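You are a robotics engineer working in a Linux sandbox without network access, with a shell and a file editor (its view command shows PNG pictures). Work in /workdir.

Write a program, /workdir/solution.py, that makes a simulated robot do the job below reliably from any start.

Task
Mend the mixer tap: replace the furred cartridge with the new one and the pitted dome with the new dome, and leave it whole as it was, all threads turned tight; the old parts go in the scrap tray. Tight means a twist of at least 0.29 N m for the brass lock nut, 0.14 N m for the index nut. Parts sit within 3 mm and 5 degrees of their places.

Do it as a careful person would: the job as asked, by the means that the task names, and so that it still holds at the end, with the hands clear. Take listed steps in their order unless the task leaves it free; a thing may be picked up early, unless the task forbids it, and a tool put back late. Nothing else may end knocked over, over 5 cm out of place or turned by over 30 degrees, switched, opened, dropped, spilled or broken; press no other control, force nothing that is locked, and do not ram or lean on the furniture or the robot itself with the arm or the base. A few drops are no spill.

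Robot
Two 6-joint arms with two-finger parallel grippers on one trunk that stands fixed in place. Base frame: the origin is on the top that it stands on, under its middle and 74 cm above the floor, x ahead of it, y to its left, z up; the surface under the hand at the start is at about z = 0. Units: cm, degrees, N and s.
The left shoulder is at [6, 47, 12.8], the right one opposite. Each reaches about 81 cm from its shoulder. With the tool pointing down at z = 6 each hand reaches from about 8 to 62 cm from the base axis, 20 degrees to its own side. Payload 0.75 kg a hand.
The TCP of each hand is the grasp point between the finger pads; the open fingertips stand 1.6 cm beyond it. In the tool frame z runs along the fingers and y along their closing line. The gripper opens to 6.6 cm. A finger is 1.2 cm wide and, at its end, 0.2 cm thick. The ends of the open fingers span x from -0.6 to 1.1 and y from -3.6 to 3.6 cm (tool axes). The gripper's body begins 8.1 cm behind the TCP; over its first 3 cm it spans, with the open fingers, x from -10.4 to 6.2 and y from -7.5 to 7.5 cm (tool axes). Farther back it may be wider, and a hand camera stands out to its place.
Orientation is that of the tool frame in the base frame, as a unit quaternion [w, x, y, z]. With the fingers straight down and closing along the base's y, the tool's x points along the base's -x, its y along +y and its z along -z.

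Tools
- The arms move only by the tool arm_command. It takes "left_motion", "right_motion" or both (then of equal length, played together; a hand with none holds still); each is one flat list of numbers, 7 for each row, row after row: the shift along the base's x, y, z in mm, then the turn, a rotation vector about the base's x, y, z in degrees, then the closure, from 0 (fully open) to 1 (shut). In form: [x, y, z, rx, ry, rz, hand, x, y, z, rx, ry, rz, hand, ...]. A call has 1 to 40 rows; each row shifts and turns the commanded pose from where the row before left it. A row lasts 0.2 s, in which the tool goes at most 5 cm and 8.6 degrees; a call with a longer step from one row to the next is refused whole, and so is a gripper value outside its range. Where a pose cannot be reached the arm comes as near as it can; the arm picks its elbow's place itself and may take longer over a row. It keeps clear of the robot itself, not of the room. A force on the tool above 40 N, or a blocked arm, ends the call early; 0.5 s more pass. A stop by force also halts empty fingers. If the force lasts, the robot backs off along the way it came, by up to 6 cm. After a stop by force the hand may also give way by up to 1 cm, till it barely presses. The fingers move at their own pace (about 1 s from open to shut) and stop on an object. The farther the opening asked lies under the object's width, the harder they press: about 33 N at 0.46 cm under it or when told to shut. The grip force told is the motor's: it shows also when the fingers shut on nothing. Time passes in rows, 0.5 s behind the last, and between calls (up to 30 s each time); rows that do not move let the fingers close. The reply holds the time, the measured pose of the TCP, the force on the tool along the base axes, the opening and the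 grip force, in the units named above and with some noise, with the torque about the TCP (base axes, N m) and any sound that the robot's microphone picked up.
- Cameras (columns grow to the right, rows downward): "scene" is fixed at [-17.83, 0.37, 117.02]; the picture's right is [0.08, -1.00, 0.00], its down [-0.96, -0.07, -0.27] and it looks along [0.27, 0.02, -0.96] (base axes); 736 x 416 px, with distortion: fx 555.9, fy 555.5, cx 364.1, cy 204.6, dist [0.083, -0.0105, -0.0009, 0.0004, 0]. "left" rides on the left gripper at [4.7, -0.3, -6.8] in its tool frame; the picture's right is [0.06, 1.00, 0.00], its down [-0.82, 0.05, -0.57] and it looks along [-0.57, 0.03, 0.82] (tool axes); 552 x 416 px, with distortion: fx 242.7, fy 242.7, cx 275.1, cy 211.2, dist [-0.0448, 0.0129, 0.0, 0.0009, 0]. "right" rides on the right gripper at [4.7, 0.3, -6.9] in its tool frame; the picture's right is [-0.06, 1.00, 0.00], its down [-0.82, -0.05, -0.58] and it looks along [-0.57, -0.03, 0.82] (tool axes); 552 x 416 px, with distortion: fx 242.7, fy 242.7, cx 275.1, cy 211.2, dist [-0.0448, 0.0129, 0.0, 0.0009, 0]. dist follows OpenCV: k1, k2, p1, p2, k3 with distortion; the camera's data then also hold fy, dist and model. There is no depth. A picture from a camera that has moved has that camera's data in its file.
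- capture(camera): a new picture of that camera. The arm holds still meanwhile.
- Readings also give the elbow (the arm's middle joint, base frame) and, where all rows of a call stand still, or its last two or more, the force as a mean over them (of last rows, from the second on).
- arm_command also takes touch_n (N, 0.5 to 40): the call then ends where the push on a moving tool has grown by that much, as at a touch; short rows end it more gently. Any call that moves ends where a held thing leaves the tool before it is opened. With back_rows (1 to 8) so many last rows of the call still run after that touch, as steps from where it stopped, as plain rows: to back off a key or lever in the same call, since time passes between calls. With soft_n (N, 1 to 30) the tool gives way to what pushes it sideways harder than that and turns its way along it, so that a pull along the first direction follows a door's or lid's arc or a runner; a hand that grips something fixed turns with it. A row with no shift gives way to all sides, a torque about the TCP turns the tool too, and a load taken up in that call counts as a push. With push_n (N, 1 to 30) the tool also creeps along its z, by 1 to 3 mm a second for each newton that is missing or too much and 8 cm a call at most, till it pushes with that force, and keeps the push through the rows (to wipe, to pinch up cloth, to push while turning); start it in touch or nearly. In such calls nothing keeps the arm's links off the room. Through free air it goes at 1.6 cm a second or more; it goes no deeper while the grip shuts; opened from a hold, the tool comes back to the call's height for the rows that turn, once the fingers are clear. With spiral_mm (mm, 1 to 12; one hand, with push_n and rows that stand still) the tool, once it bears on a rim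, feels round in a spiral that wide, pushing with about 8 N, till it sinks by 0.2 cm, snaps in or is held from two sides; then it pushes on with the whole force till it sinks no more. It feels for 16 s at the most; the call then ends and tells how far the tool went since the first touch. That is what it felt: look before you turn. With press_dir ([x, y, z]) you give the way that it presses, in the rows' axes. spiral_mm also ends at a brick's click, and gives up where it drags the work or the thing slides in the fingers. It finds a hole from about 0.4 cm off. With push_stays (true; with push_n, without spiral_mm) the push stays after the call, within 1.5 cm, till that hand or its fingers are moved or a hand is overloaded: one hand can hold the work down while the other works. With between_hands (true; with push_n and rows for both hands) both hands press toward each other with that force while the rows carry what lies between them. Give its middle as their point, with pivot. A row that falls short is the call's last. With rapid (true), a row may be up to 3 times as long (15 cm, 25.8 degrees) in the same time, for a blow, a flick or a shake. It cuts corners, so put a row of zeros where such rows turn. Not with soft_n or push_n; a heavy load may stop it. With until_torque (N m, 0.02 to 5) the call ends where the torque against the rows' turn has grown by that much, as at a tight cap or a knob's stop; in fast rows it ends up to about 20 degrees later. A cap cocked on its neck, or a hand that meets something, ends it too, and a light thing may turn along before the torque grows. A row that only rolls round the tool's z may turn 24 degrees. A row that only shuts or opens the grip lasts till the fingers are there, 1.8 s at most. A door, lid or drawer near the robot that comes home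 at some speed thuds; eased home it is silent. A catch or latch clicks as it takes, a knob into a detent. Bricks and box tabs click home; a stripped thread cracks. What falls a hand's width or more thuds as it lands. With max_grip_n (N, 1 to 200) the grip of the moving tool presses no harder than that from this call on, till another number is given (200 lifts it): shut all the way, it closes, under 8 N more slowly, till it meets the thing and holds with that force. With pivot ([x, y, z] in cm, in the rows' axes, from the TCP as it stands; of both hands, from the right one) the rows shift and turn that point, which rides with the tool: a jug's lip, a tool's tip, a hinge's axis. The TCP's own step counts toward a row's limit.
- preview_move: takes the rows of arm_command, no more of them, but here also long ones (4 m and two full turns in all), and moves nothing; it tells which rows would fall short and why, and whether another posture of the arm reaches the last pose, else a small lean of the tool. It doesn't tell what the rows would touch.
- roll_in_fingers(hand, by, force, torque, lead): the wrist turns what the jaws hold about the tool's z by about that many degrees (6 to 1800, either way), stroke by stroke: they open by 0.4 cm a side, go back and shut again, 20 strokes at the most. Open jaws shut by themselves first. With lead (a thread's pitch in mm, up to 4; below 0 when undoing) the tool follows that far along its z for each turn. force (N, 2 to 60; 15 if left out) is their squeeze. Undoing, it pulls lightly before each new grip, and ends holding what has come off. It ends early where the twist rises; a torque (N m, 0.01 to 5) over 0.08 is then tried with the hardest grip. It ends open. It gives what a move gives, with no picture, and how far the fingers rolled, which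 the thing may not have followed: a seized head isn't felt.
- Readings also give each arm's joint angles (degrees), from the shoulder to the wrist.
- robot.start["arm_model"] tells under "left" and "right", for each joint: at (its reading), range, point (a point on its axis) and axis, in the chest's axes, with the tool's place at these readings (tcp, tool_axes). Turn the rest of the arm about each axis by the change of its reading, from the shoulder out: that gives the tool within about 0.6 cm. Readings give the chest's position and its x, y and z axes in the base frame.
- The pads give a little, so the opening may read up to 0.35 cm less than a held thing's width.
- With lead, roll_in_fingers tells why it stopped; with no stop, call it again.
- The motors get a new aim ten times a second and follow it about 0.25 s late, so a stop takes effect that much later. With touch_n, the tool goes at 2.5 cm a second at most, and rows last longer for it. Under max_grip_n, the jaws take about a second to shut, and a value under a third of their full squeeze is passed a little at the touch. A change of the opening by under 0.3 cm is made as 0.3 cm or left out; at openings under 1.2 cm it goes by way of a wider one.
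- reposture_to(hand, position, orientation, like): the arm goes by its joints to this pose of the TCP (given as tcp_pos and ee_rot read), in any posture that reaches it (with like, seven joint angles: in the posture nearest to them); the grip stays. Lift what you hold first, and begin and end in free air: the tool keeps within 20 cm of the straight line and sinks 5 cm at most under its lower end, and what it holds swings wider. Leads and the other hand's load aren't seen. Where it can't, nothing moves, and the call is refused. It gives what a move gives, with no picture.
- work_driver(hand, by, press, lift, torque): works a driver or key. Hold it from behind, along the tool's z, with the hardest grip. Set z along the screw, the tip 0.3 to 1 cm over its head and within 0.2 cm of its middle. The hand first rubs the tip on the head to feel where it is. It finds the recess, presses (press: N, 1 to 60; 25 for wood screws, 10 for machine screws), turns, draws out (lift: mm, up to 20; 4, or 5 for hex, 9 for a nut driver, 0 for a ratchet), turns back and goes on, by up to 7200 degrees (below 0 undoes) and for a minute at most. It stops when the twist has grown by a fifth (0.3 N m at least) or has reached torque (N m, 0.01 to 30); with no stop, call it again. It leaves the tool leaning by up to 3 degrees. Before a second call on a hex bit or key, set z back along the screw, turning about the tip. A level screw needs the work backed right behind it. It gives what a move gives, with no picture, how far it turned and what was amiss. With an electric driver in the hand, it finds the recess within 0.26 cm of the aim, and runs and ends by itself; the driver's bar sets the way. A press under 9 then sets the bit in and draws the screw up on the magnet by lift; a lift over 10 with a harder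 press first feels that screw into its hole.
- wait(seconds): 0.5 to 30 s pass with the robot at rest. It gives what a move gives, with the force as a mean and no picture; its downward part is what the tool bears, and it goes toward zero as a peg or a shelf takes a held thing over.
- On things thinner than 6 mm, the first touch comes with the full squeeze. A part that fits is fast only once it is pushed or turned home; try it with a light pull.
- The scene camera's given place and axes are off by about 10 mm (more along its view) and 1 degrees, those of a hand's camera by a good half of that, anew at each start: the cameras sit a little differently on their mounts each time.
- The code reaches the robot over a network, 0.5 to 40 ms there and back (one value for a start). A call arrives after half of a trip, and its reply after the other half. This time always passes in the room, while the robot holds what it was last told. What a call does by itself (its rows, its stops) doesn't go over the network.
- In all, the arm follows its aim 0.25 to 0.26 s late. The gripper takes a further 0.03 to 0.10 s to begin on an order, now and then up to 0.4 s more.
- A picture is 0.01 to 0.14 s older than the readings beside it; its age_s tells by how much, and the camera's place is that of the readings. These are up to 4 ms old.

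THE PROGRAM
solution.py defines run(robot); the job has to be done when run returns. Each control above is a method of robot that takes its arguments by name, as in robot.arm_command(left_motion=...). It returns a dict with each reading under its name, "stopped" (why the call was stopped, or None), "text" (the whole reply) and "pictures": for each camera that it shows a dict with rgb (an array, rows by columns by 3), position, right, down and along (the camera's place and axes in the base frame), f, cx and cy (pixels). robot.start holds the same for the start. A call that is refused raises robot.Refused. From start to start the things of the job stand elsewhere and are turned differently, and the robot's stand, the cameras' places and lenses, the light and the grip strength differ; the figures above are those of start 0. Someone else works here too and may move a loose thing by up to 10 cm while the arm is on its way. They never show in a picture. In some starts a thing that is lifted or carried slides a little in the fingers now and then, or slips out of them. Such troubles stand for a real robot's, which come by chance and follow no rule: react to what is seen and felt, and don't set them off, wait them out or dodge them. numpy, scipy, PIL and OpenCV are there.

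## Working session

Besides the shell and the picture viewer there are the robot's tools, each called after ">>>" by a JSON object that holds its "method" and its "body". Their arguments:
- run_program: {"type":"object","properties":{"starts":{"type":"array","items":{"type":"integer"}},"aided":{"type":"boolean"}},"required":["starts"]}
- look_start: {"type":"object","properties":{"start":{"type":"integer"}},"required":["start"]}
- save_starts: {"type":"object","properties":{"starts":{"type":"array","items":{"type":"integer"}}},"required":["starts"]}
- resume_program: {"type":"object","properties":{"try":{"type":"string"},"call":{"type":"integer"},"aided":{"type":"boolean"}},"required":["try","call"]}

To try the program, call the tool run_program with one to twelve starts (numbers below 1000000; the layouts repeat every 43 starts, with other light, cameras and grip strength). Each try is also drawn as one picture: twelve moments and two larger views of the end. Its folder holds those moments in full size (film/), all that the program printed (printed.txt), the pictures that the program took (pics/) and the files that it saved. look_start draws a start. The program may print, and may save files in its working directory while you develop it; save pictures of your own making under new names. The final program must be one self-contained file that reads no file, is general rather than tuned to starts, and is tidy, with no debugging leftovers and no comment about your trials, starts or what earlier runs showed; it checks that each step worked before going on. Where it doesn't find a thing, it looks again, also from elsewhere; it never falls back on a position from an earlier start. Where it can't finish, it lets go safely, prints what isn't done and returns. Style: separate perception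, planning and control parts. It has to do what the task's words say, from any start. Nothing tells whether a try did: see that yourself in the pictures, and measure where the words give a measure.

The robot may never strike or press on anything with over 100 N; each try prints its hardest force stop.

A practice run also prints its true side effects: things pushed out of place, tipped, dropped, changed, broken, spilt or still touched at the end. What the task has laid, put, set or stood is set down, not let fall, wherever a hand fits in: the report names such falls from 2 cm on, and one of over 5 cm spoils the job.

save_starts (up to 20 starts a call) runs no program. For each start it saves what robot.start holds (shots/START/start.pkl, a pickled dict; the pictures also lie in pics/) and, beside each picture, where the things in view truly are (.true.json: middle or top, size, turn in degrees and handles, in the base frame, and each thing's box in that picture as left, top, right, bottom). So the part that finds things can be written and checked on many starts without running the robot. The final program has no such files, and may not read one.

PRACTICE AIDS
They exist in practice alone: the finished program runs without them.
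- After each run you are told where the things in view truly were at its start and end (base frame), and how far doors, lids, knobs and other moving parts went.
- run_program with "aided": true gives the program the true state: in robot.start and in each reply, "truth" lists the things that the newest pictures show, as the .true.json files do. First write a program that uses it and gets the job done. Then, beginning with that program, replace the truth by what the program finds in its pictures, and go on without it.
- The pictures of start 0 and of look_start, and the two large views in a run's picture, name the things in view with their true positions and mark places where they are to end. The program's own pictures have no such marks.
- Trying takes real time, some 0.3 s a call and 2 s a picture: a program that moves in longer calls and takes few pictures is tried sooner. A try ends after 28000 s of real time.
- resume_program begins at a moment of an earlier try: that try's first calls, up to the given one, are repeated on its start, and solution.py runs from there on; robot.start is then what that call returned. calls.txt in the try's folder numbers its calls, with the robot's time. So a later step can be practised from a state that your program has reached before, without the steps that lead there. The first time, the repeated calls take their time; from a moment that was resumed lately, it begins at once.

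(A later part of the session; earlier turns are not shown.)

View /workdir/runs/033_start13/film.png

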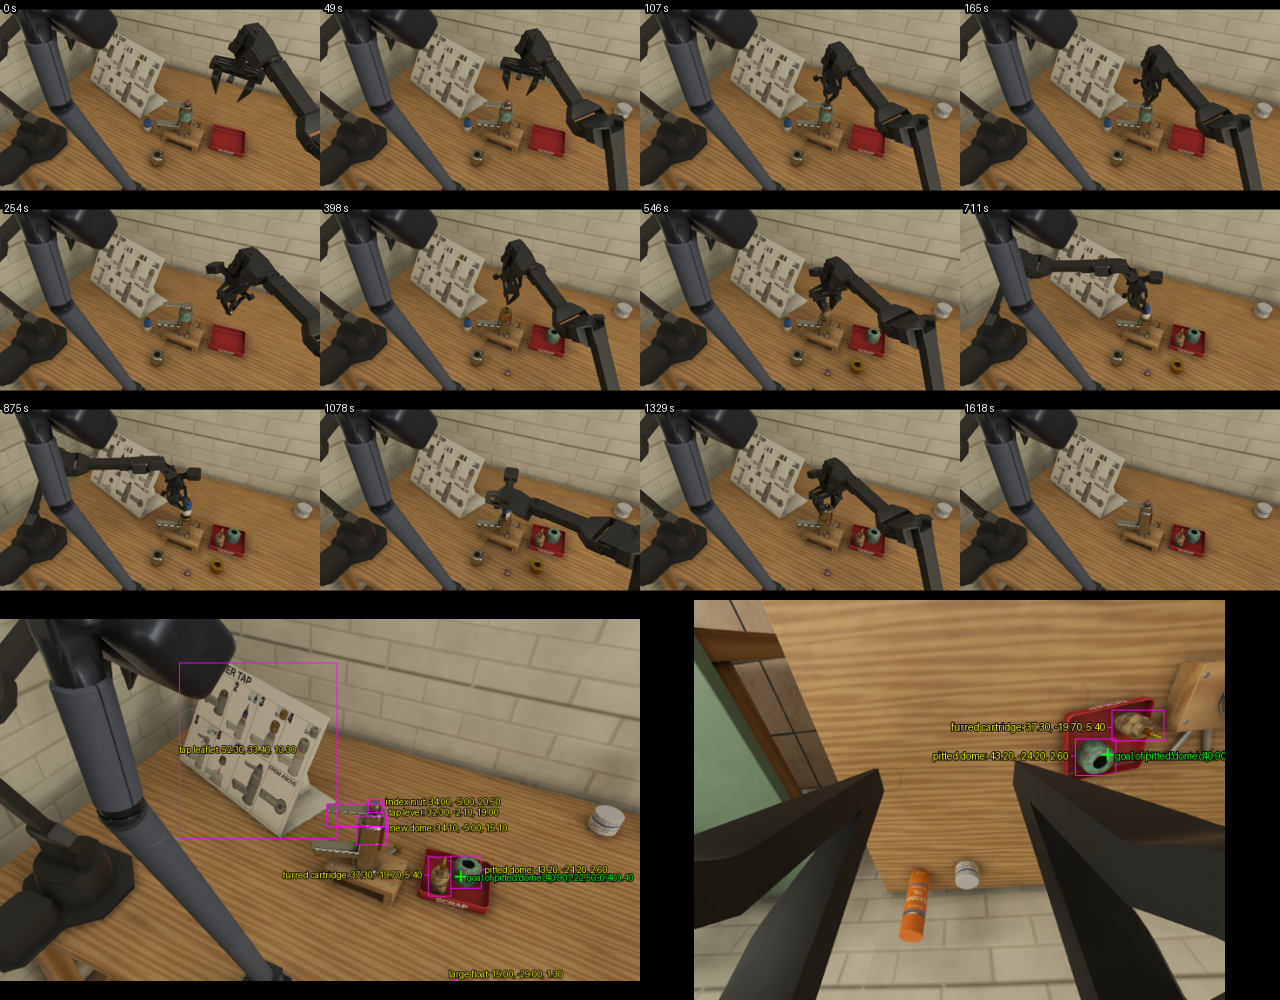

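```bash
cd /workdir/dev && wc -l p*.py x_dev.py && cat p0_geometry.py p3_arm.py
```

```text
  228 p0_geometry.py
  489 p1_see.py
  201 p2_plan.py
  241 p3_arm.py
  352 p4_hand.py
  346 p5_job.py
  122 x_dev.py
 1979 total
"""Mend the mixer tap: new cartridge, new dome, threads tight, old parts in the scrap tray.

Lengths are in cm and angles in degrees. The file has four parts: geometry, perception,
planning and control; the job itself is at the end.
"""
import itertools
from collections import namedtuple

import cv2
import numpy as np
from scipy.optimize import least_squares
from scipy.spatial import cKDTree
from scipy.spatial.transform import Rotation

# ======================================================================================
# Geometry
# ======================================================================================

UP = np.array([0.0, 0.0, 1.0])
FINGERS_DOWN = np.diag([-1.0, 1.0, -1.0])
MAX_OPENING = 6.6


def turn(rotvec):
    """Rotation matrix of a rotation vector in degrees."""
    return cv2.Rodrigues(np.radians(np.asarray(rotvec, float)))[0]


def rotvec_of(matrix):
    return Rotation.from_matrix(matrix).as_rotvec(degrees=True)


def unit(vector):
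    return vector / np.linalg.norm(vector, axis=-1, keepdims=True)


def wrap(angle):
    return (angle + 180.0) % 360.0 - 180.0


def heading(vector):
    return float(np.degrees(np.arctan2(vector[1], vector[0])))


def level(angle):
    """Level unit vector with this heading."""
    return np.array([np.cos(np.radians(angle)), np.sin(np.radians(angle)), 0.0])


def at_height(point, z):
    return np.array([point[0], point[1], z], float)


def nearest_rotation(matrix):
    u, _, vt = np.linalg.svd(matrix)
    return u @ vt


class Pose(namedtuple("Pose", "p R")):
    """A frame: its origin and its axes (columns)."""

    def __matmul__(self, other):
        return Pose(self.p + self.R @ other.p, self.R @ other.R)

    def inverse(self):
        return Pose(-self.R.T @ self.p, self.R.T)

    def to_world(self, points):
        return np.asarray(points, float) @ self.R.T + self.p

    def to_local(self, points):
        return (np.asarray(points, float) - self.p) @ self.R

    def shifted(self, shift):
        return Pose(self.p + shift, self.R)


def hand_pose(point, yaw, pitch=0.0):
    """Fingers down, the camera looking toward `yaw`; `pitch` swings the fingers that way."""
    return Pose(np.array(point, float), turn(UP * yaw) @ turn([0, -pitch, 0]) @ FINGERS_DOWN)


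def yaw_of(pose):
    return heading(pose.R[:, 1]) - 90.0


class Chain:
    """Kinematics of one arm, from the robot's own description; both arms count their angles alike."""

    JOINTS = [0, 1, 3, 4, 5, 6]
    STRAIGHT_ELBOW = 14.0

    def __init__(self, start, side):
        self.side = side
        model = start["arm_model"][side]
        chest = np.array(start["chest position"], float)
        mirror = np.sign(model["axis"][0][2])
        self.signs = np.array([mirror, 1, 1, mirror, 1, mirror])
        self.zero = np.array(model["at"])[self.JOINTS] * self.signs
        self.limits = np.sort(np.array(model["range"])[self.JOINTS] * self.signs[:, None])
        self.points = np.array(model["point"])[self.JOINTS] + chest
        self.axes = unit(np.array(model["axis"])[self.JOINTS]) * self.signs[:, None]
        across = unit(np.cross(self.axes[5], model["tool_axes"][0]))
        tcp = self.points[5] + self.axes[5] * (self.axes[5] @ (model["tcp"] + chest - self.points[5]))
        self.tool = Pose(tcp, np.c_[np.cross(across, self.axes[5]), across, self.axes[5]])
        self.shoulder = self.points[1]

    def links(self, q):
        """The tool's pose, and a point on and the direction of each joint's axis."""
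        frame, points, axes = Pose(np.zeros(3), np.eye(3)), [], []
        for point, axis, angle in zip(self.points, self.axes, q - self.zero):
            points.append(frame.to_world(point))
            axes.append(frame.R @ axis)
            rotation = turn(axis * angle)
            frame = frame @ Pose(point - rotation @ point, rotation)
        return frame @ self.tool, np.array(points), np.array(axes)

    def forward(self, q):
        return self.links(q)[0]

    def inverse(self, goal, seed):
        """Joint angles near `seed` that put the tool at `goal`, or None."""
        q, lever = np.array(seed, float), 20.0
        for _ in range(40):
            pose, points, axes = self.links(q)
            error = np.r_[goal.p - pose.p, np.radians(rotvec_of(goal.R @ pose.R.T)) * lever]
            if np.linalg.norm(error) < 1e-3:
                return q
            jacobian = np.r_[np.cross(axes, pose.p - points).T, axes.T * lever]
            step = np.degrees(np.linalg.solve(jacobian.T @ jacobian + 0.05 * np.eye(6), jacobian.T @ error))
            q += step * min(1.0, 20.0 / np.abs(step).max())
        return None

    def joints_in(self, reply):
        """The joint readings of a reply, refined by its finer reading of the tool's place."""
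        q = np.array(reply[self.side + "_joint angles"])[self.JOINTS] * self.signs
        pose, points, axes = self.links(q)
        jacobian = np.radians(np.cross(axes, pose.p - points).T)
        gap = np.array(reply[self.side + "_tcp_pos"]) - pose.p
        return q + jacobian.T @ np.linalg.solve(jacobian @ jacobian.T + 0.02 * np.eye(3), gap)


class Lens:
    def __init__(self, picture):
        self.matrix = np.array([[picture["f"], 0, picture["cx"]],
                                [0, picture.get("fy", picture["f"]), picture["cy"]], [0, 0, 1.0]])
        self.dist = np.array(picture.get("dist", np.zeros(5)), float)
        self.f = float(picture["f"])

    def project(self, points):
        """Pixels of points given in the camera's frame."""
        depth = np.maximum(points[..., 2], 0.3)
        x, y = points[..., 0] / depth, points[..., 1] / depth
        k1, k2, p1, p2, k3 = self.dist
        r2 = np.minimum(x * x + y * y, 3.0)
        gain = 1 + r2 * (k1 + r2 * (k2 + r2 * k3))
        u = x * gain + 2 * p1 * x * y + p2 * (r2 + 2 * x * x)
        v = y * gain + p1 * (r2 + 2 * y * y) + 2 * p2 * x * y
        return np.stack([u * self.matrix[0, 0] + self.matrix[0, 2], v * self.matrix[1, 1] + self.matrix[1, 2]], -1)

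    def rays(self, pixels):
        flat = cv2.undistortPoints(np.array(pixels, float).reshape(-1, 1, 2), self.matrix, self.dist).reshape(-1, 2)
        return np.c_[flat, np.ones(len(flat))]


def given_pose(picture):
    axes = np.array([picture["right"], picture["down"], picture["along"]], float).T
    return Pose(np.array(picture["position"], float), nearest_rotation(axes))


class ArmModel:
    """An arm with the errors of its joint readings and of its camera's mount put right."""

    def __init__(self, start, side):
        self.chain = Chain(start, side)
        picture = start["pictures"][side]
        self.lens = Lens(picture)
        self.given_mount = self.chain.forward(self.chain.joints_in(start)).inverse() @ given_pose(picture)
        self.errors = np.zeros(12)

    @property
    def offsets(self):
        return self.errors[:6]

    def mount(self, errors=None):
        errors = self.errors if errors is None else errors
        return Pose(self.given_mount.p + errors[6:9], self.given_mount.R @ turn(errors[9:12]))

    def tool(self, q, errors=None):
        return self.chain.forward(q + (self.errors if errors is None else errors)[:6])

    def camera(self, q, errors=None):
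        return self.tool(q, errors) @ self.mount(errors)

    def allows(self, q):
        low, high = self.chain.limits.T
        return q[2] >= Chain.STRAIGHT_ELBOW and bool(np.all((q > low + 2) & (q < high - 1.5)))

    def joints_for(self, goal):
        """The joint readings at which the tool is at `goal`, or None."""
        swing = heading(goal.p - self.chain.shoulder)
        q = self.chain.inverse(goal, [swing, 15, 75, 0, 85, wrap(swing - yaw_of(goal))])
        if q is None:
            return None
        q = wrap(q - self.offsets)
        return q if self.allows(q) else None

    def reaching(self, pose):
        """`pose` with the fingers swung outward as far as it takes to reach it, or None."""
        axis = level(heading(pose.p - self.chain.shoulder) - 90)
        leaning = (Pose(pose.p, turn(axis * lean) @ pose.R) for lean in range(0, 51, 5))
        return next((option for option in leaning if self.joints_for(option) is not None), None)

    def line(self, q, goal, step):
        """Joint readings along the straight way from `q` to `goal`, or None."""
        end = self.joints_for(goal)
        if end is None:
            return None
        first, last = (self.tool(np.r_[joints[:5], 0.0]) for joints in (q, end))
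        swing = rotvec_of(last.R @ first.R.T)
        count = int(max(np.linalg.norm(last.p - first.p) / step, (np.linalg.norm(swing) + abs(end[5] - q[5])) / 7.5)) + 1
        path, seed = [], np.r_[q[:5], 0.0] + self.offsets
        for share in np.arange(1, count + 1) / count:
            seed = self.chain.inverse(Pose(first.p + (last.p - first.p) * share, turn(swing * share) @ first.R), seed)
            if seed is None:
                return None
            path.append(np.r_[(seed - self.offsets)[:5], q[5] + (end[5] - q[5]) * share])
        return path


# ======================================================================================
# Control
# ======================================================================================


class Trouble(Exception):
    """A step did not work."""


class Slipped(Trouble):
    """The held thing has left the fingers."""


class Arm:
    """Moves one arm in the calibrated frame.

    A joint follows its aim only outside a window of friction and sag. The arm keeps track of
    the aim, learns the edges of each window, and aims past the goal by the edge it moves on.
    """

    WINDOWS = [[-0.3, -1.7, -1.1, -0.12, -0.25, -0.4], [0.25, -0.5, 0.1, 0.12, 0.1, 0.35]]
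    GIVE = np.array([0.18, 0.18, 0.17, 2.0, 2.0, 2.0])  # degrees for each N m
    ROWS_PER_CALL = 40

    def __init__(self, robot, side, model):
        self.robot, self.side, self.model, self.chain = robot, side, model, model.chain
        self.edges = np.array(self.WINDOWS)
        self.held, self.heard = None, []
        self._read(robot.start)
        self.closure = float(np.clip(1 - self.width / MAX_OPENING, 0, 1))
        self.aim, self.anchored = self.q + self.edges.mean(0), False

    # --- readings ---

    def _read(self, reply):
        self.heard += [sound for line in reply["text"].splitlines() if line.startswith("heard:")
                       for sound in line[6:].replace(",", " ").split()]
        self.q = self.chain.joints_in(reply)
        self.width = reply[self.side + "_grip_width"]
        self.force = np.array(reply[self.side + "_wrist_force"])
        self.torque = np.array(reply[self.side + "_wrist_torque"])

    @property
    def pose(self):
        return self.model.tool(self.q)

    @property
    def twist(self):
        """The torque that the hand exerts about its own axis, joint friction included."""
        return float(-self.torque @ self.chain.forward(self.q).R[:, 2])

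    def steady_twist(self):
        readings = [self.twist]
        for _ in range(2):
            self.rest(1)
            readings.append(self.twist)
        return float(np.mean(readings))

    def _call(self, name, **arguments):
        """Returns False where the robot ended the call early and dropped its aim."""
        try:
            reply = getattr(self.robot, name)(**arguments)
        except self.robot.Refused as refusal:
            self.aim, self.anchored = self.q + self.edges.mean(0), False
            raise Trouble(f"the robot refused a move ({refusal})") from None
        self._read(reply)
        complete = not reply["stopped"] and "commanded pose is now" not in reply["text"]
        if not complete:
            self.aim, self.anchored = self.q.copy(), False
        if self.held is not None and self.width < self.held - 0.45:
            self.held = None
            raise Slipped("the part left the fingers")
        return complete

    def _send(self, rows, **options):
        for first in range(0, len(rows), self.ROWS_PER_CALL):
            motion = [float(v) for row in rows[first:first + self.ROWS_PER_CALL] for v in (*row, self.closure)]
            if not self._call("arm_command", **{self.side + "_motion": motion}, **options):
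                return False
        return True

    def _follow(self, aims, **options):
        """Lead the aim through these joint angles, one row each where the row limits allow."""
        rows, q, pose = [], self.aim, self.chain.forward(self.aim)
        for aim in aims:
            end = self.chain.forward(aim)
            parts = int(max(np.linalg.norm(end.p - pose.p) / 4.5, np.linalg.norm(rotvec_of(end.R @ pose.R.T)) / 8.2)) + 1
            for k in range(1, parts + 1):
                step = self.chain.forward(q + (aim - q) * k / parts)
                rows.append(np.r_[(step.p - pose.p) * 10, rotvec_of(step.R @ pose.R.T)])
                pose = step
            q = aim
        self.aim = np.array(q)
        return self._send(rows, **options)

    def anchor(self):
        """In free air: give the robot an absolute aim, so that it is known exactly again."""
        self.edges = np.array(self.WINDOWS)
        self.edges[:, 1] += 0.03 * (45 - np.linalg.norm((self.pose.p - self.chain.shoulder)[:2]))
        aim = self.q + self.edges.mean(0)
        aim[2] = max(aim[2], Chain.STRAIGHT_ELBOW)
        pose = self.chain.forward(aim)
        x, y, z, w = Rotation.from_matrix(pose.R).as_quat()
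        self.aim, self.anchored = aim, True
        self._call("reposture_to", hand=self.side, position=[float(v) for v in pose.p],
                   orientation=[float(v) for v in (w, x, y, z)], like=[float(v) for v in np.insert(aim * self.chain.signs, 2, 0.0)])

    # --- moves ---

    def travel(self, path, learn=True, **options):
        """Run through these joint readings, each joint aimed on the edge that it moves on."""
        lag, last, aims = self.aim - self.q, self.q, []
        ways = np.zeros(6)
        for q in path:
            moving = np.abs(q - last) > 0.04
            if not aims:
                moving &= np.abs(path[min(2, len(path) - 1)] - last) > 0.07
            ways = np.where(moving, np.sign(q - last), ways)
            lag = np.where(moving, np.where(ways > 0, self.edges[1], self.edges[0]), lag)
            if not aims:
                aims.append(last + lag)
            last = np.where(moving, q, last)
            aims.append(last + lag)
        before = self.q
        complete = self._follow(aims, **options)
        if complete and learn:
            self._learn(ways, self.q - before)
        return complete

    def _learn(self, ways, moved):
        lag = self.aim - self.q
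        for joint in np.flatnonzero(ways):
            side = int(ways[joint] > 0)
            change = np.clip(lag[joint] - self.edges[side, joint], -0.8, 0.8)
            if abs(moved[joint]) > 0.1 or change * ways[joint] > 0:
                self.edges[side, joint] += 0.7 * change
            if abs(moved[joint]) > 4 and joint in (1, 2):
                self.edges[1 - side, joint] += 0.5 * change

    def glide(self, goal, step=3.0, **options):
        """Move the tool to `goal` along a straight line, `step` cm to a row."""
        path = self.model.line(self.q, goal, step)
        if path is None:
            raise Trouble("a pose is out of reach")
        return self.travel(path, **options)

    def error(self, goal, point=(0, 0, 0)):
        return goal.to_world(point) - self.pose.to_world(point)

    def settle(self, goal, point=(0, 0, 0), within=0.04, tries=8):
        """Bring a point of the tool to where it is at `goal`; the last bit with the wrist alone."""
        for _ in range(tries):
            error = self.error(goal, point)
            lean = np.linalg.norm(rotvec_of(goal.R @ self.pose.R.T)[:2])
            if np.linalg.norm(error[:2]) > max(0.3, within) or abs(error[2]) > 0.25 or lean > 1.2:
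                self.glide(goal, step=1.0)
            elif np.linalg.norm(error[:2]) > within:
                self.nudge(error, point)
            else:
                return True
        return np.linalg.norm(self.error(goal, point)[:2]) < 2 * within

    def nudge(self, shift, point=(0, 0, 0)):
        """Shift a point of the tool sideways by a little, with the two light wrist joints."""
        pose, points, axes = self.chain.links(self.q + self.model.offsets)
        jacobian = np.cross(axes[3:5], pose.to_world(point) - points[3:5])[:, :2].T
        q = self.q.copy()
        q[3:5] += np.clip(np.degrees(np.linalg.lstsq(jacobian, shift[:2], rcond=None)[0]), -1.5, 1.5)
        return self.travel([q])

    def lean(self, goal, force):
        """Aim at `goal` while the tool also presses down with about `force` (below 0: pulls up)."""
        q = self.chain.inverse(goal, self.q + self.model.offsets)
        if q is None:
            raise Trouble("a pose is out of reach")
        pose, points, axes = self.chain.links(q)
        torques = np.cross(axes, (pose.p - points) / 100) @ (-UP * force)
        q -= self.model.offsets
        way = np.clip((q - self.q) / 0.1 + torques / 2, -1, 1)
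        lag = self.edges.mean(0) + way * (self.edges[1] - self.edges[0]) / 2
        self.anchored = False
        return self._follow([(self.aim + q + lag + self.GIVE * torques) / 2, q + lag + self.GIVE * torques])

    def slide(self, goal, limit, step=0.3, until=None):
        """Go straight down or up to `goal` with at most `limit` N, or `until` that sound; returns the shortfall."""
        way = np.sign(goal.p[2] - self.pose.p[2])
        force = 0.0
        for _ in range(80):
            z, before = self.pose.p[2], self.q
            left = (goal.p[2] - z) * way
            if left < 0.05 or until in self.heard:
                break
            ahead = min(step, left)
            self.lean(Pose(at_height(goal.p, z + way * ahead), goal.R), -way * force)
            gone = (self.pose.p[2] - z) * way
            if gone < 0.15 * ahead + 0.01 and (-way * self.force[2] - 3.0 > limit or force > 1.6 * limit):
                break
            if force == 0 and gone > 0.8 * ahead:
                self._learn(np.sign(self.q - before) * (np.abs(self.q - before) > 0.15), self.q - before)
            elif gone > ahead + 0.3:
                force = 0.0
            else:
                force = max(0.0, force + np.clip(3.0 * (1 - gone / ahead), -8.0, 0.25 * limit + 0.5))
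        return (goal.p[2] - self.pose.p[2]) * way

    def relax(self):
        """Stop pressing or pulling."""
        self._follow([(self.aim + self.q + self.edges.mean(0)) / 2, self.q + self.edges.mean(0)])

    def press(self, shift, step=0.25):
        """Move the aim itself, which sets the force on whatever the tool bears against."""
        pose, rows = self.chain.forward(self.aim), int(np.linalg.norm(shift) / step) + 1
        aims = [self.aim]
        for k in range(1, rows + 1):
            aims.append(self.chain.inverse(pose.shifted(np.asarray(shift) * k / rows), aims[-1]))
            if aims[-1] is None:
                raise Trouble("a pose is out of reach")
        self.anchored = False
        return self._follow(aims[1:])

    def roll(self, angle, step=23.5):
        """Turn about the tool's own axis; positive is clockwise as the hand sees it."""
        rows = int(np.ceil(abs(angle) / step))
        axis = self.chain.forward(self.aim).R[:, 2]
        self.aim = self.aim + np.r_[np.zeros(5), angle]
        return self._send([np.r_[0, 0, 0, axis * angle / rows]] * rows)

    def rest(self, rows=3):
        return self._send([np.zeros(6)] * rows)

    def open(self, width=MAX_OPENING):
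        self.held, self.closure = None, float(np.clip(1 - width / MAX_OPENING, 0, 1))
        self.rest(1)

    def close(self, force):
        """Shut the fingers on a thing; returns its width."""
        self.held, self.closure = None, 1.0
        self._send([np.zeros(6)], max_grip_n=force)
        return self.width
```

```bash
cd /workdir/dev && cat p4_hand.py
```

```text
class Hand(Arm):
    """An arm with its camera: it looks, carries parts, and works on the tap."""

    GRIP_FORCE = 30.0
    HOVER = 3.5
    STROKE = 235.0
    SURE = 0.28

    def __init__(self, robot, side, bench):
        super().__init__(robot, side, ArmModel(robot.start, side))
        self.bench, self.calibration = bench, Calibration(self.model)
        self.calibrated = False
        self.part, self.hold = None, None

    # --- looking ---

    def picture(self):
        self.rest(2)
        return self.robot.capture(camera=self.side)["pictures"][self.side]["rgb"]

    def look(self, past_load=True):
        rgb = self.picture()
        covered = finger_shadows(self.model.lens, self.model.mount(), self.width)
        if self.part and past_load:
            points = self.model.mount().to_local(surface(self.part.shape, self.hold) * [1.1, 1.1, 1])
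            covered.append(cv2.convexHull(self.model.lens.project(points).astype(np.float32))[:, 0])
        view = View(rgb, self.model.lens, self.model.camera(self.q), covered, self.q)
        if self.calibrated and past_load and view.camera.p[2] > 20:
            self.bench.note(view)
        return view

    def look_at(self, target, turned=0.0):
        """A picture of `target` from above, the camera `turned` from outward; None if out of reach."""
        pose = viewpoint(self.model, self.bench.obstacles(), target, heading(target - self.chain.shoulder) + turned,
                         max(self.carry_height, 24.0), 14.0 if self.part else 0.0)
        if pose is None:
            return None
        self.go(pose)
        return self.look()

    def measure(self, part, near, reach, depth):
        """The part's pose in a new picture, or None."""
        sightings = find(self.look(), part.shape, near, reach, depth, count=3)
        return sightings[0].pose if sightings and sightings[0].score > self.SURE else None

    def see_on_tap(self, part, rise):
        """The pose of a part on the tap, from just above it and, failing that, from other sides; or None."""
        outward = heading(self.tap - self.chain.shoulder)
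        for other in (None, outward + 70, outward - 70):
            if other is not None:
                self.go(self.over_tap(max(self.pose.p[2], self.bench.top + 2.6), other))
            sighting = find_on_tap(self.look(), part.shape, self.bench.seat(part, self.tap), rise)
            if sighting.score > self.SURE:
                return sighting.pose
        return None

    def inspect(self):
        """Measure how the held part sits in the fingers."""
        frame = standing(self.pose.p, yaw_of(self.pose))
        view = self.look(past_load=False)
        view.camera = frame.inverse() @ view.camera
        sighting = find_held(view, self.part.shape, frame.inverse() @ self.pose @ self.hold)
        if sighting.score < 0.6 * self.SURE:
            raise Trouble(f"the {self.part.name} doesn't sit right in the fingers")
        self.hold = self.pose.inverse() @ frame @ sighting.pose

    # --- calibrating ---

    def wake(self):
        """Open the hand at a safe height and find out how its camera sits."""
        self.anchor()
        self.open()
        for pose in survey_poses(self.model)[-2:] + [rest_pose(self.model)]:
            self.glide(pose)
            if self.calibration.fit_fingers(self.picture(), self.width) > 0.6:
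                return
        raise Trouble("the fingers don't show in the hand's camera")

    def _views_of_tap(self, stations):
        views = []
        for back, z, turned, pitch in stations:
            outward = heading(self.tap - self.chain.shoulder)
            pose = self.model.reaching(hand_pose(at_height(self.tap, z) - level(outward) * back, outward + turned, pitch))
            if pose is not None:
                self.go(pose)
                views.append(self.look())
        return views

    def calibrate(self, guess, spread, shape, height):
        """Calibrate the arm on the tap, whose topmost part has this shape; returns the pictures, or None."""
        fit = self.calibration
        fit.marks, self.model.errors[:6] = [], 0.0
        fit.expect_tap(guess, spread, 10.0)
        views = self._views_of_tap([(14, 30, 0, 20), (9, 29, 0, 5), (5, 29, 45, 0), (5, 29, -45, 0)])
        fit.fit_tap(views, shape, height, reach=6.0, screws=0)
        if len(fit.marks) < 2:
            return None
        if LEVER in self.bench.mounted and self.bench.tap is None:
            lever = spin(views, LEVER.shape, standing(at_height(self.tap, LEVER.seat)))
            fit.expect_tap(standing(self.tap, heading(lever.R[:, 0]) - SPOUT_HEADING), spread, 10.0)
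        fit.fit_tap(views, shape, height, reach=2.0, screws=14)
        fit.fit_tap(views, shape, height, reach=1.5, screws=6)
        views += self._views_of_tap([(1, 25, -110, 0), (0, 25, -55, 0), (0, 25, 0, 0), (0, 25, 55, 0), (1, 25, 110, 0),
                                     (12, 24.5, 0, 25)])
        for reach, screws in ((1.5, 9), (0.8, 3)):
            fit.fit_tap(views, shape, height, reach, screws)
        self.calibrated = fit.quality() >= 14
        return views if self.calibrated else None

    @property
    def tap(self):
        """The foot of the tap's axis, as this hand has measured it."""
        return self.calibration.tap_pose().p

    # --- moving about ---

    @property
    def foot(self):
        """The held part's foot."""
        return self.pose.to_world(self.hold.p)

    @property
    def carry_height(self):
        return self.bench.top + 1.6 + (np.linalg.norm(self.hold.p) if self.part else 1.6)

    def go(self, goal):
        """Rise, cross and come down to `goal`."""
        vias = route(self.model, self.q, goal, self.carry_height, self.width, self.bench.obstacles())
        if vias is None:
            raise Trouble("a pose is out of reach")
        for pose, step in ((vias[0], 2.0), (vias[1], 3.0), (goal, 1.5)):
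            if self.astray(pose) and not self.glide(pose, step):
                raise Trouble("the arm was stopped on its way")
            if not self.anchored:
                self.anchor()

    def astray(self, pose):
        return np.linalg.norm(self.error(pose)) > 0.4 or np.linalg.norm(rotvec_of(pose.R @ self.pose.R.T)) > 2

    def retreat(self):
        if not self.anchored and self.pose.p[2] > self.carry_height:
            self.anchor()
        self.go(rest_pose(self.model))

    def placing(self, foot, rotation):
        """The pose, turned like this, at which the held part's foot is at `foot`."""
        return Pose(foot - rotation @ self.hold.p, rotation)

    def upright_pitch(self):
        """The pitch of the hand at which the held part stands upright."""
        axis = self.hold.R[:, 2]
        return float(np.degrees(np.arctan2(-axis[0], -axis[2])))

    # --- picking up and setting down ---

    @staticmethod
    def opening_for(part):
        return min(MAX_OPENING, part.width + 1.7)

    def grip(self, part, place, grasp):
        """Come down on the part that stands at `place`, aiming by the camera, and shut the fingers."""
        self.open(self.opening_for(part))
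        self.go(grasp.shifted(UP * self.hover_over(grasp)))
        for _ in range(3):
            seen = self.measure(part, place, 3.0, 0.8)
            if seen is None or np.linalg.norm((seen.p - place.p)[:2]) > 1.8:
                raise Trouble(f"the {part.name} is not where it was")
            shift, place = seen.p - place.p, seen
            grasp = grasp.shifted(shift)
            self.settle(grasp.shifted(UP * self.hover_over(grasp)), within=0.08)
            if np.linalg.norm(shift[:2]) < 0.25:
                break
        self._come_down_and_shut(part, place, grasp)

    def grip_on_tap(self, part, yaw):
        """Grip the tap's topmost part; returns False if it isn't there."""
        self.open(self.opening_for(part))
        self.go(self.over_tap(max(part.seat + part.grip + 3.0, self.bench.top + 2.0), yaw))
        place = self.see_on_tap(part, 3.0)
        if place is None:
            return False
        rise = place.p[2] - part.seat
        grasp = self.on_axis(part.seat + part.grip + (rise if rise > 0.25 else 0.0), yaw)
        hover = grasp.shifted(UP * self.hover_over(grasp))
        if abs(wrap(yaw_of(self.pose) - yaw)) > 10:
            self.go(hover)
        self.settle(hover, within=0.08)
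        self._come_down_and_shut(part, Pose(grasp.p - UP * part.grip, place.R), grasp)
        return True

    def _come_down_and_shut(self, part, place, grasp):
        if self.slide(grasp, 4.0, step=0.7) > 0.5:
            raise Trouble(f"something is in the way of the fingers at the {part.name}")
        self.settle(grasp, within=0.06)
        self.shut_on(part)
        self.hold = self.pose.inverse() @ place

    def hover_over(self, grasp):
        return next((rise for rise in (self.HOVER, 3.0, 2.5) if self.model.joints_for(grasp.shifted(UP * rise)) is not None), 2.0)

    def shut_on(self, part):
        if abs(self.close(self.GRIP_FORCE) - part.width) > 0.3:
            raise Trouble(f"the fingers don't hold the {part.name}")
        self.held = self.width

    def carry(self, part):
        """The gripped part is free: lift it a little and see how it sits."""
        self.part = part
        self.bench.loose.pop(part, None)
        if part in self.bench.mounted:
            self.bench.mounted.remove(part)
            rise = self.bench.top + 0.8 - self.foot[2]
        else:
            rise = 4.0
        self.glide(self.model.reaching(self.pose.shifted(UP * max(rise, 0.3))) or self.pose, step=0.6)
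        self.inspect()

    def release(self, width):
        self.relax()
        self.part = None
        self.open(min(width, MAX_OPENING))

    def set_down(self, spot, rotation):
        """Lower the held part onto `spot` until it stands, let go and look at it; returns its pose."""
        part = self.part
        self.go(self.placing(spot + UP * 3.5, rotation))
        self.inspect()
        self.settle(self.placing(spot + UP * 1.2, rotation), self.hold.p, within=0.12)
        self.slide(self.placing(spot - UP * 1.0, rotation), 3.0, step=0.2)
        if self.foot[2] - spot[2] > 0.8:
            raise Trouble(f"the {part.name} meets something before it stands")
        place = self.bench.loose[part] = standing(at_height(self.foot, spot[2]), heading((self.pose.R @ self.hold.R)[:, 0]))
        self.release(part.width + 1.2)
        self.glide(self.pose.shifted(UP * self.HOVER), step=0.8)
        seen = self.measure(part, place, 2.0, 0.8)
        if seen is None:
            raise Trouble(f"the {part.name} doesn't stand where it was put")
        self.bench.loose[part] = Pose(at_height(seen.p, spot[2]), seen.R)

    # --- working on the tap ---

    def on_axis(self, z, yaw):
        return hand_pose(at_height(self.tap, z), yaw)

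    def over_tap(self, z, yaw):
        pose = self.model.reaching(self.on_axis(z, yaw))
        if pose is None:
            raise Trouble("the tap is out of reach")
        return pose

    def stroke_yaw(self, way):
        """The yaw from which a full stroke can be turned: `way` is 1 to tighten and -1 to undo."""
        return heading(self.tap - self.chain.shoulder) + way * self.STROKE / 2

    def rises(self, travel, force):
        """Pull the gripped part straight up; returns whether it comes along by `travel`."""
        return self.slide(self.pose.shifted(UP * travel), force, step=0.35) < 0.3

    def _grip_again(self, part, z, way):
        """Let go of the nut, turn back for a new stroke and grip it at the height z."""
        self.release(part.width + 1.1)
        goal = self.on_axis(z, self.stroke_yaw(way))
        self.roll(self.model.joints_for(goal)[5] - self.q[5])
        self.settle(goal, within=0.06)
        self.shut_on(part)

    def unscrew(self, part, thread):
        """Undo the gripped nut under a steady pull, so that it rises as soon as it is free."""
        for stroke in range(1, int(thread.turns * 360 / self.STROKE) + 6):
            if self.rises(1.1, 9.0):
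                return
            z = self.pose.p[2]
            for _ in range(5):
                if self.pose.p[2] < z + 0.25:
                    self.roll(-self.STROKE / 5)
            self.press(UP * 0.3)
            if self.pose.p[2] > z + 0.25 and self.rises(0.9, 13.0):
                return
            self._grip_again(part, part.seat + part.grip + min(stroke * self.STROKE / 360, thread.turns) * thread.pitch, -1)
        raise Trouble(f"the {part.name} doesn't come off its thread")

    def lower_onto_tap(self, rotation, fitting):
        """Lower the held part along the tap's axis until it rests, feeling round where it catches."""
        def over(offset, z):
            return self.placing(at_height(self.tap + offset, z), rotation)

        above = over(0, max(fitting.entry, self.bench.top) + 1.3)
        self.go(self.model.reaching(above) or above)
        self.inspect()
        start = max(fitting.entry, self.bench.top) + 0.5
        offsets = [0, 0] + [level(a) * r for r, step in ((0.15, 90), (0.3, 60)) for a in range(0, 360, step)]
        for offset in offsets:
            for z in sorted({min(start, max(self.foot[2], fitting.entry + 0.5)), fitting.entry + 0.5}, reverse=True):
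                if self.model.joints_for(over(offset, z)) is not None:
                    self.settle(over(offset, z), self.hold.p, within=0.04 if z < fitting.entry + 0.6 else 0.15)
            self.slide(over(offset, fitting.entry - 0.8), min(fitting.force, 6.0), step=0.2)
            if self.foot[2] < fitting.entry - 0.2:
                self.slide(over(0, fitting.rest - 0.5), fitting.force, step=0.3)
                if self.foot[2] < fitting.rest + 0.4:
                    return
            self.slide(over(offset, fitting.entry + 0.5), 25.0, step=0.4)
            self.inspect()
        raise Trouble(f"the {self.part.name} doesn't go onto the tap")

    def _tighten(self, thread, running, step):
        """One stroke. Returns how far it turned and, once the nut is tight, the twist beyond the `running` one."""
        turned, firm = 0.0, []
        while turned < self.STROKE - 1:
            angle = min(3.0 if firm else step, self.STROKE - turned)
            self.roll(angle)
            turned += angle
            if self.twist - np.median(running) < 0.65 * thread.tight:
                firm = []
                running.append(self.twist)
                continue
            firm.append(self.steady_twist() - np.median(running))
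            slipping = len(firm) >= 6 and np.mean(firm[-3:]) < np.mean(firm[-6:-3]) + 0.005
            if firm[-1] > 1.6 * thread.tight or (slipping and np.mean(firm[-4:]) > 1.15 * thread.tight):
                return turned, max(firm)
        return turned, None

    def screw_on(self, part, thread):
        """Turn the gripped nut, which rests on its thread, until it is tight; returns the twist it took."""
        total, running = 0.0, [0.1] * 3
        while total < (thread.turns + 4) * 360:
            self.lean(self.pose, 1.5)
            early = total + self.STROKE < 0.66 * thread.turns * 360
            turned, twist = self._tighten(thread, running, 40.0 if early else 10.0)
            total += turned
            if twist is not None:
                self.roll(-1.0)
                self.release(self.opening_for(part))
                if total < 0.55 * thread.turns * 360:
                    raise Trouble(f"the {part.name} jams on its thread")
                return twist
            self._grip_again(part, part.seat + part.grip + 0.15, 1)
        raise Trouble(f"the {part.name} doesn't get tight")

    def push_home(self, part, opening, force):
        """Press on the mounted part's top with the fingertips; returns whether it snapped in."""
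        top = part.seat + part.shape.face + 1.6
        pose = self.on_axis(top + 1.0, yaw_of(self.pose))
        self.glide(pose.shifted(UP * 0.6), step=0.8)
        self.open(opening)
        self.settle(pose, within=0.08)
        self.heard = []
        self.slide(pose.shifted(-UP * 1.8), force, step=0.2, until="snap")
        self.relax()
        self.glide(pose.shifted(UP * 1.5), step=0.8)
        return "snap" in self.heard
```

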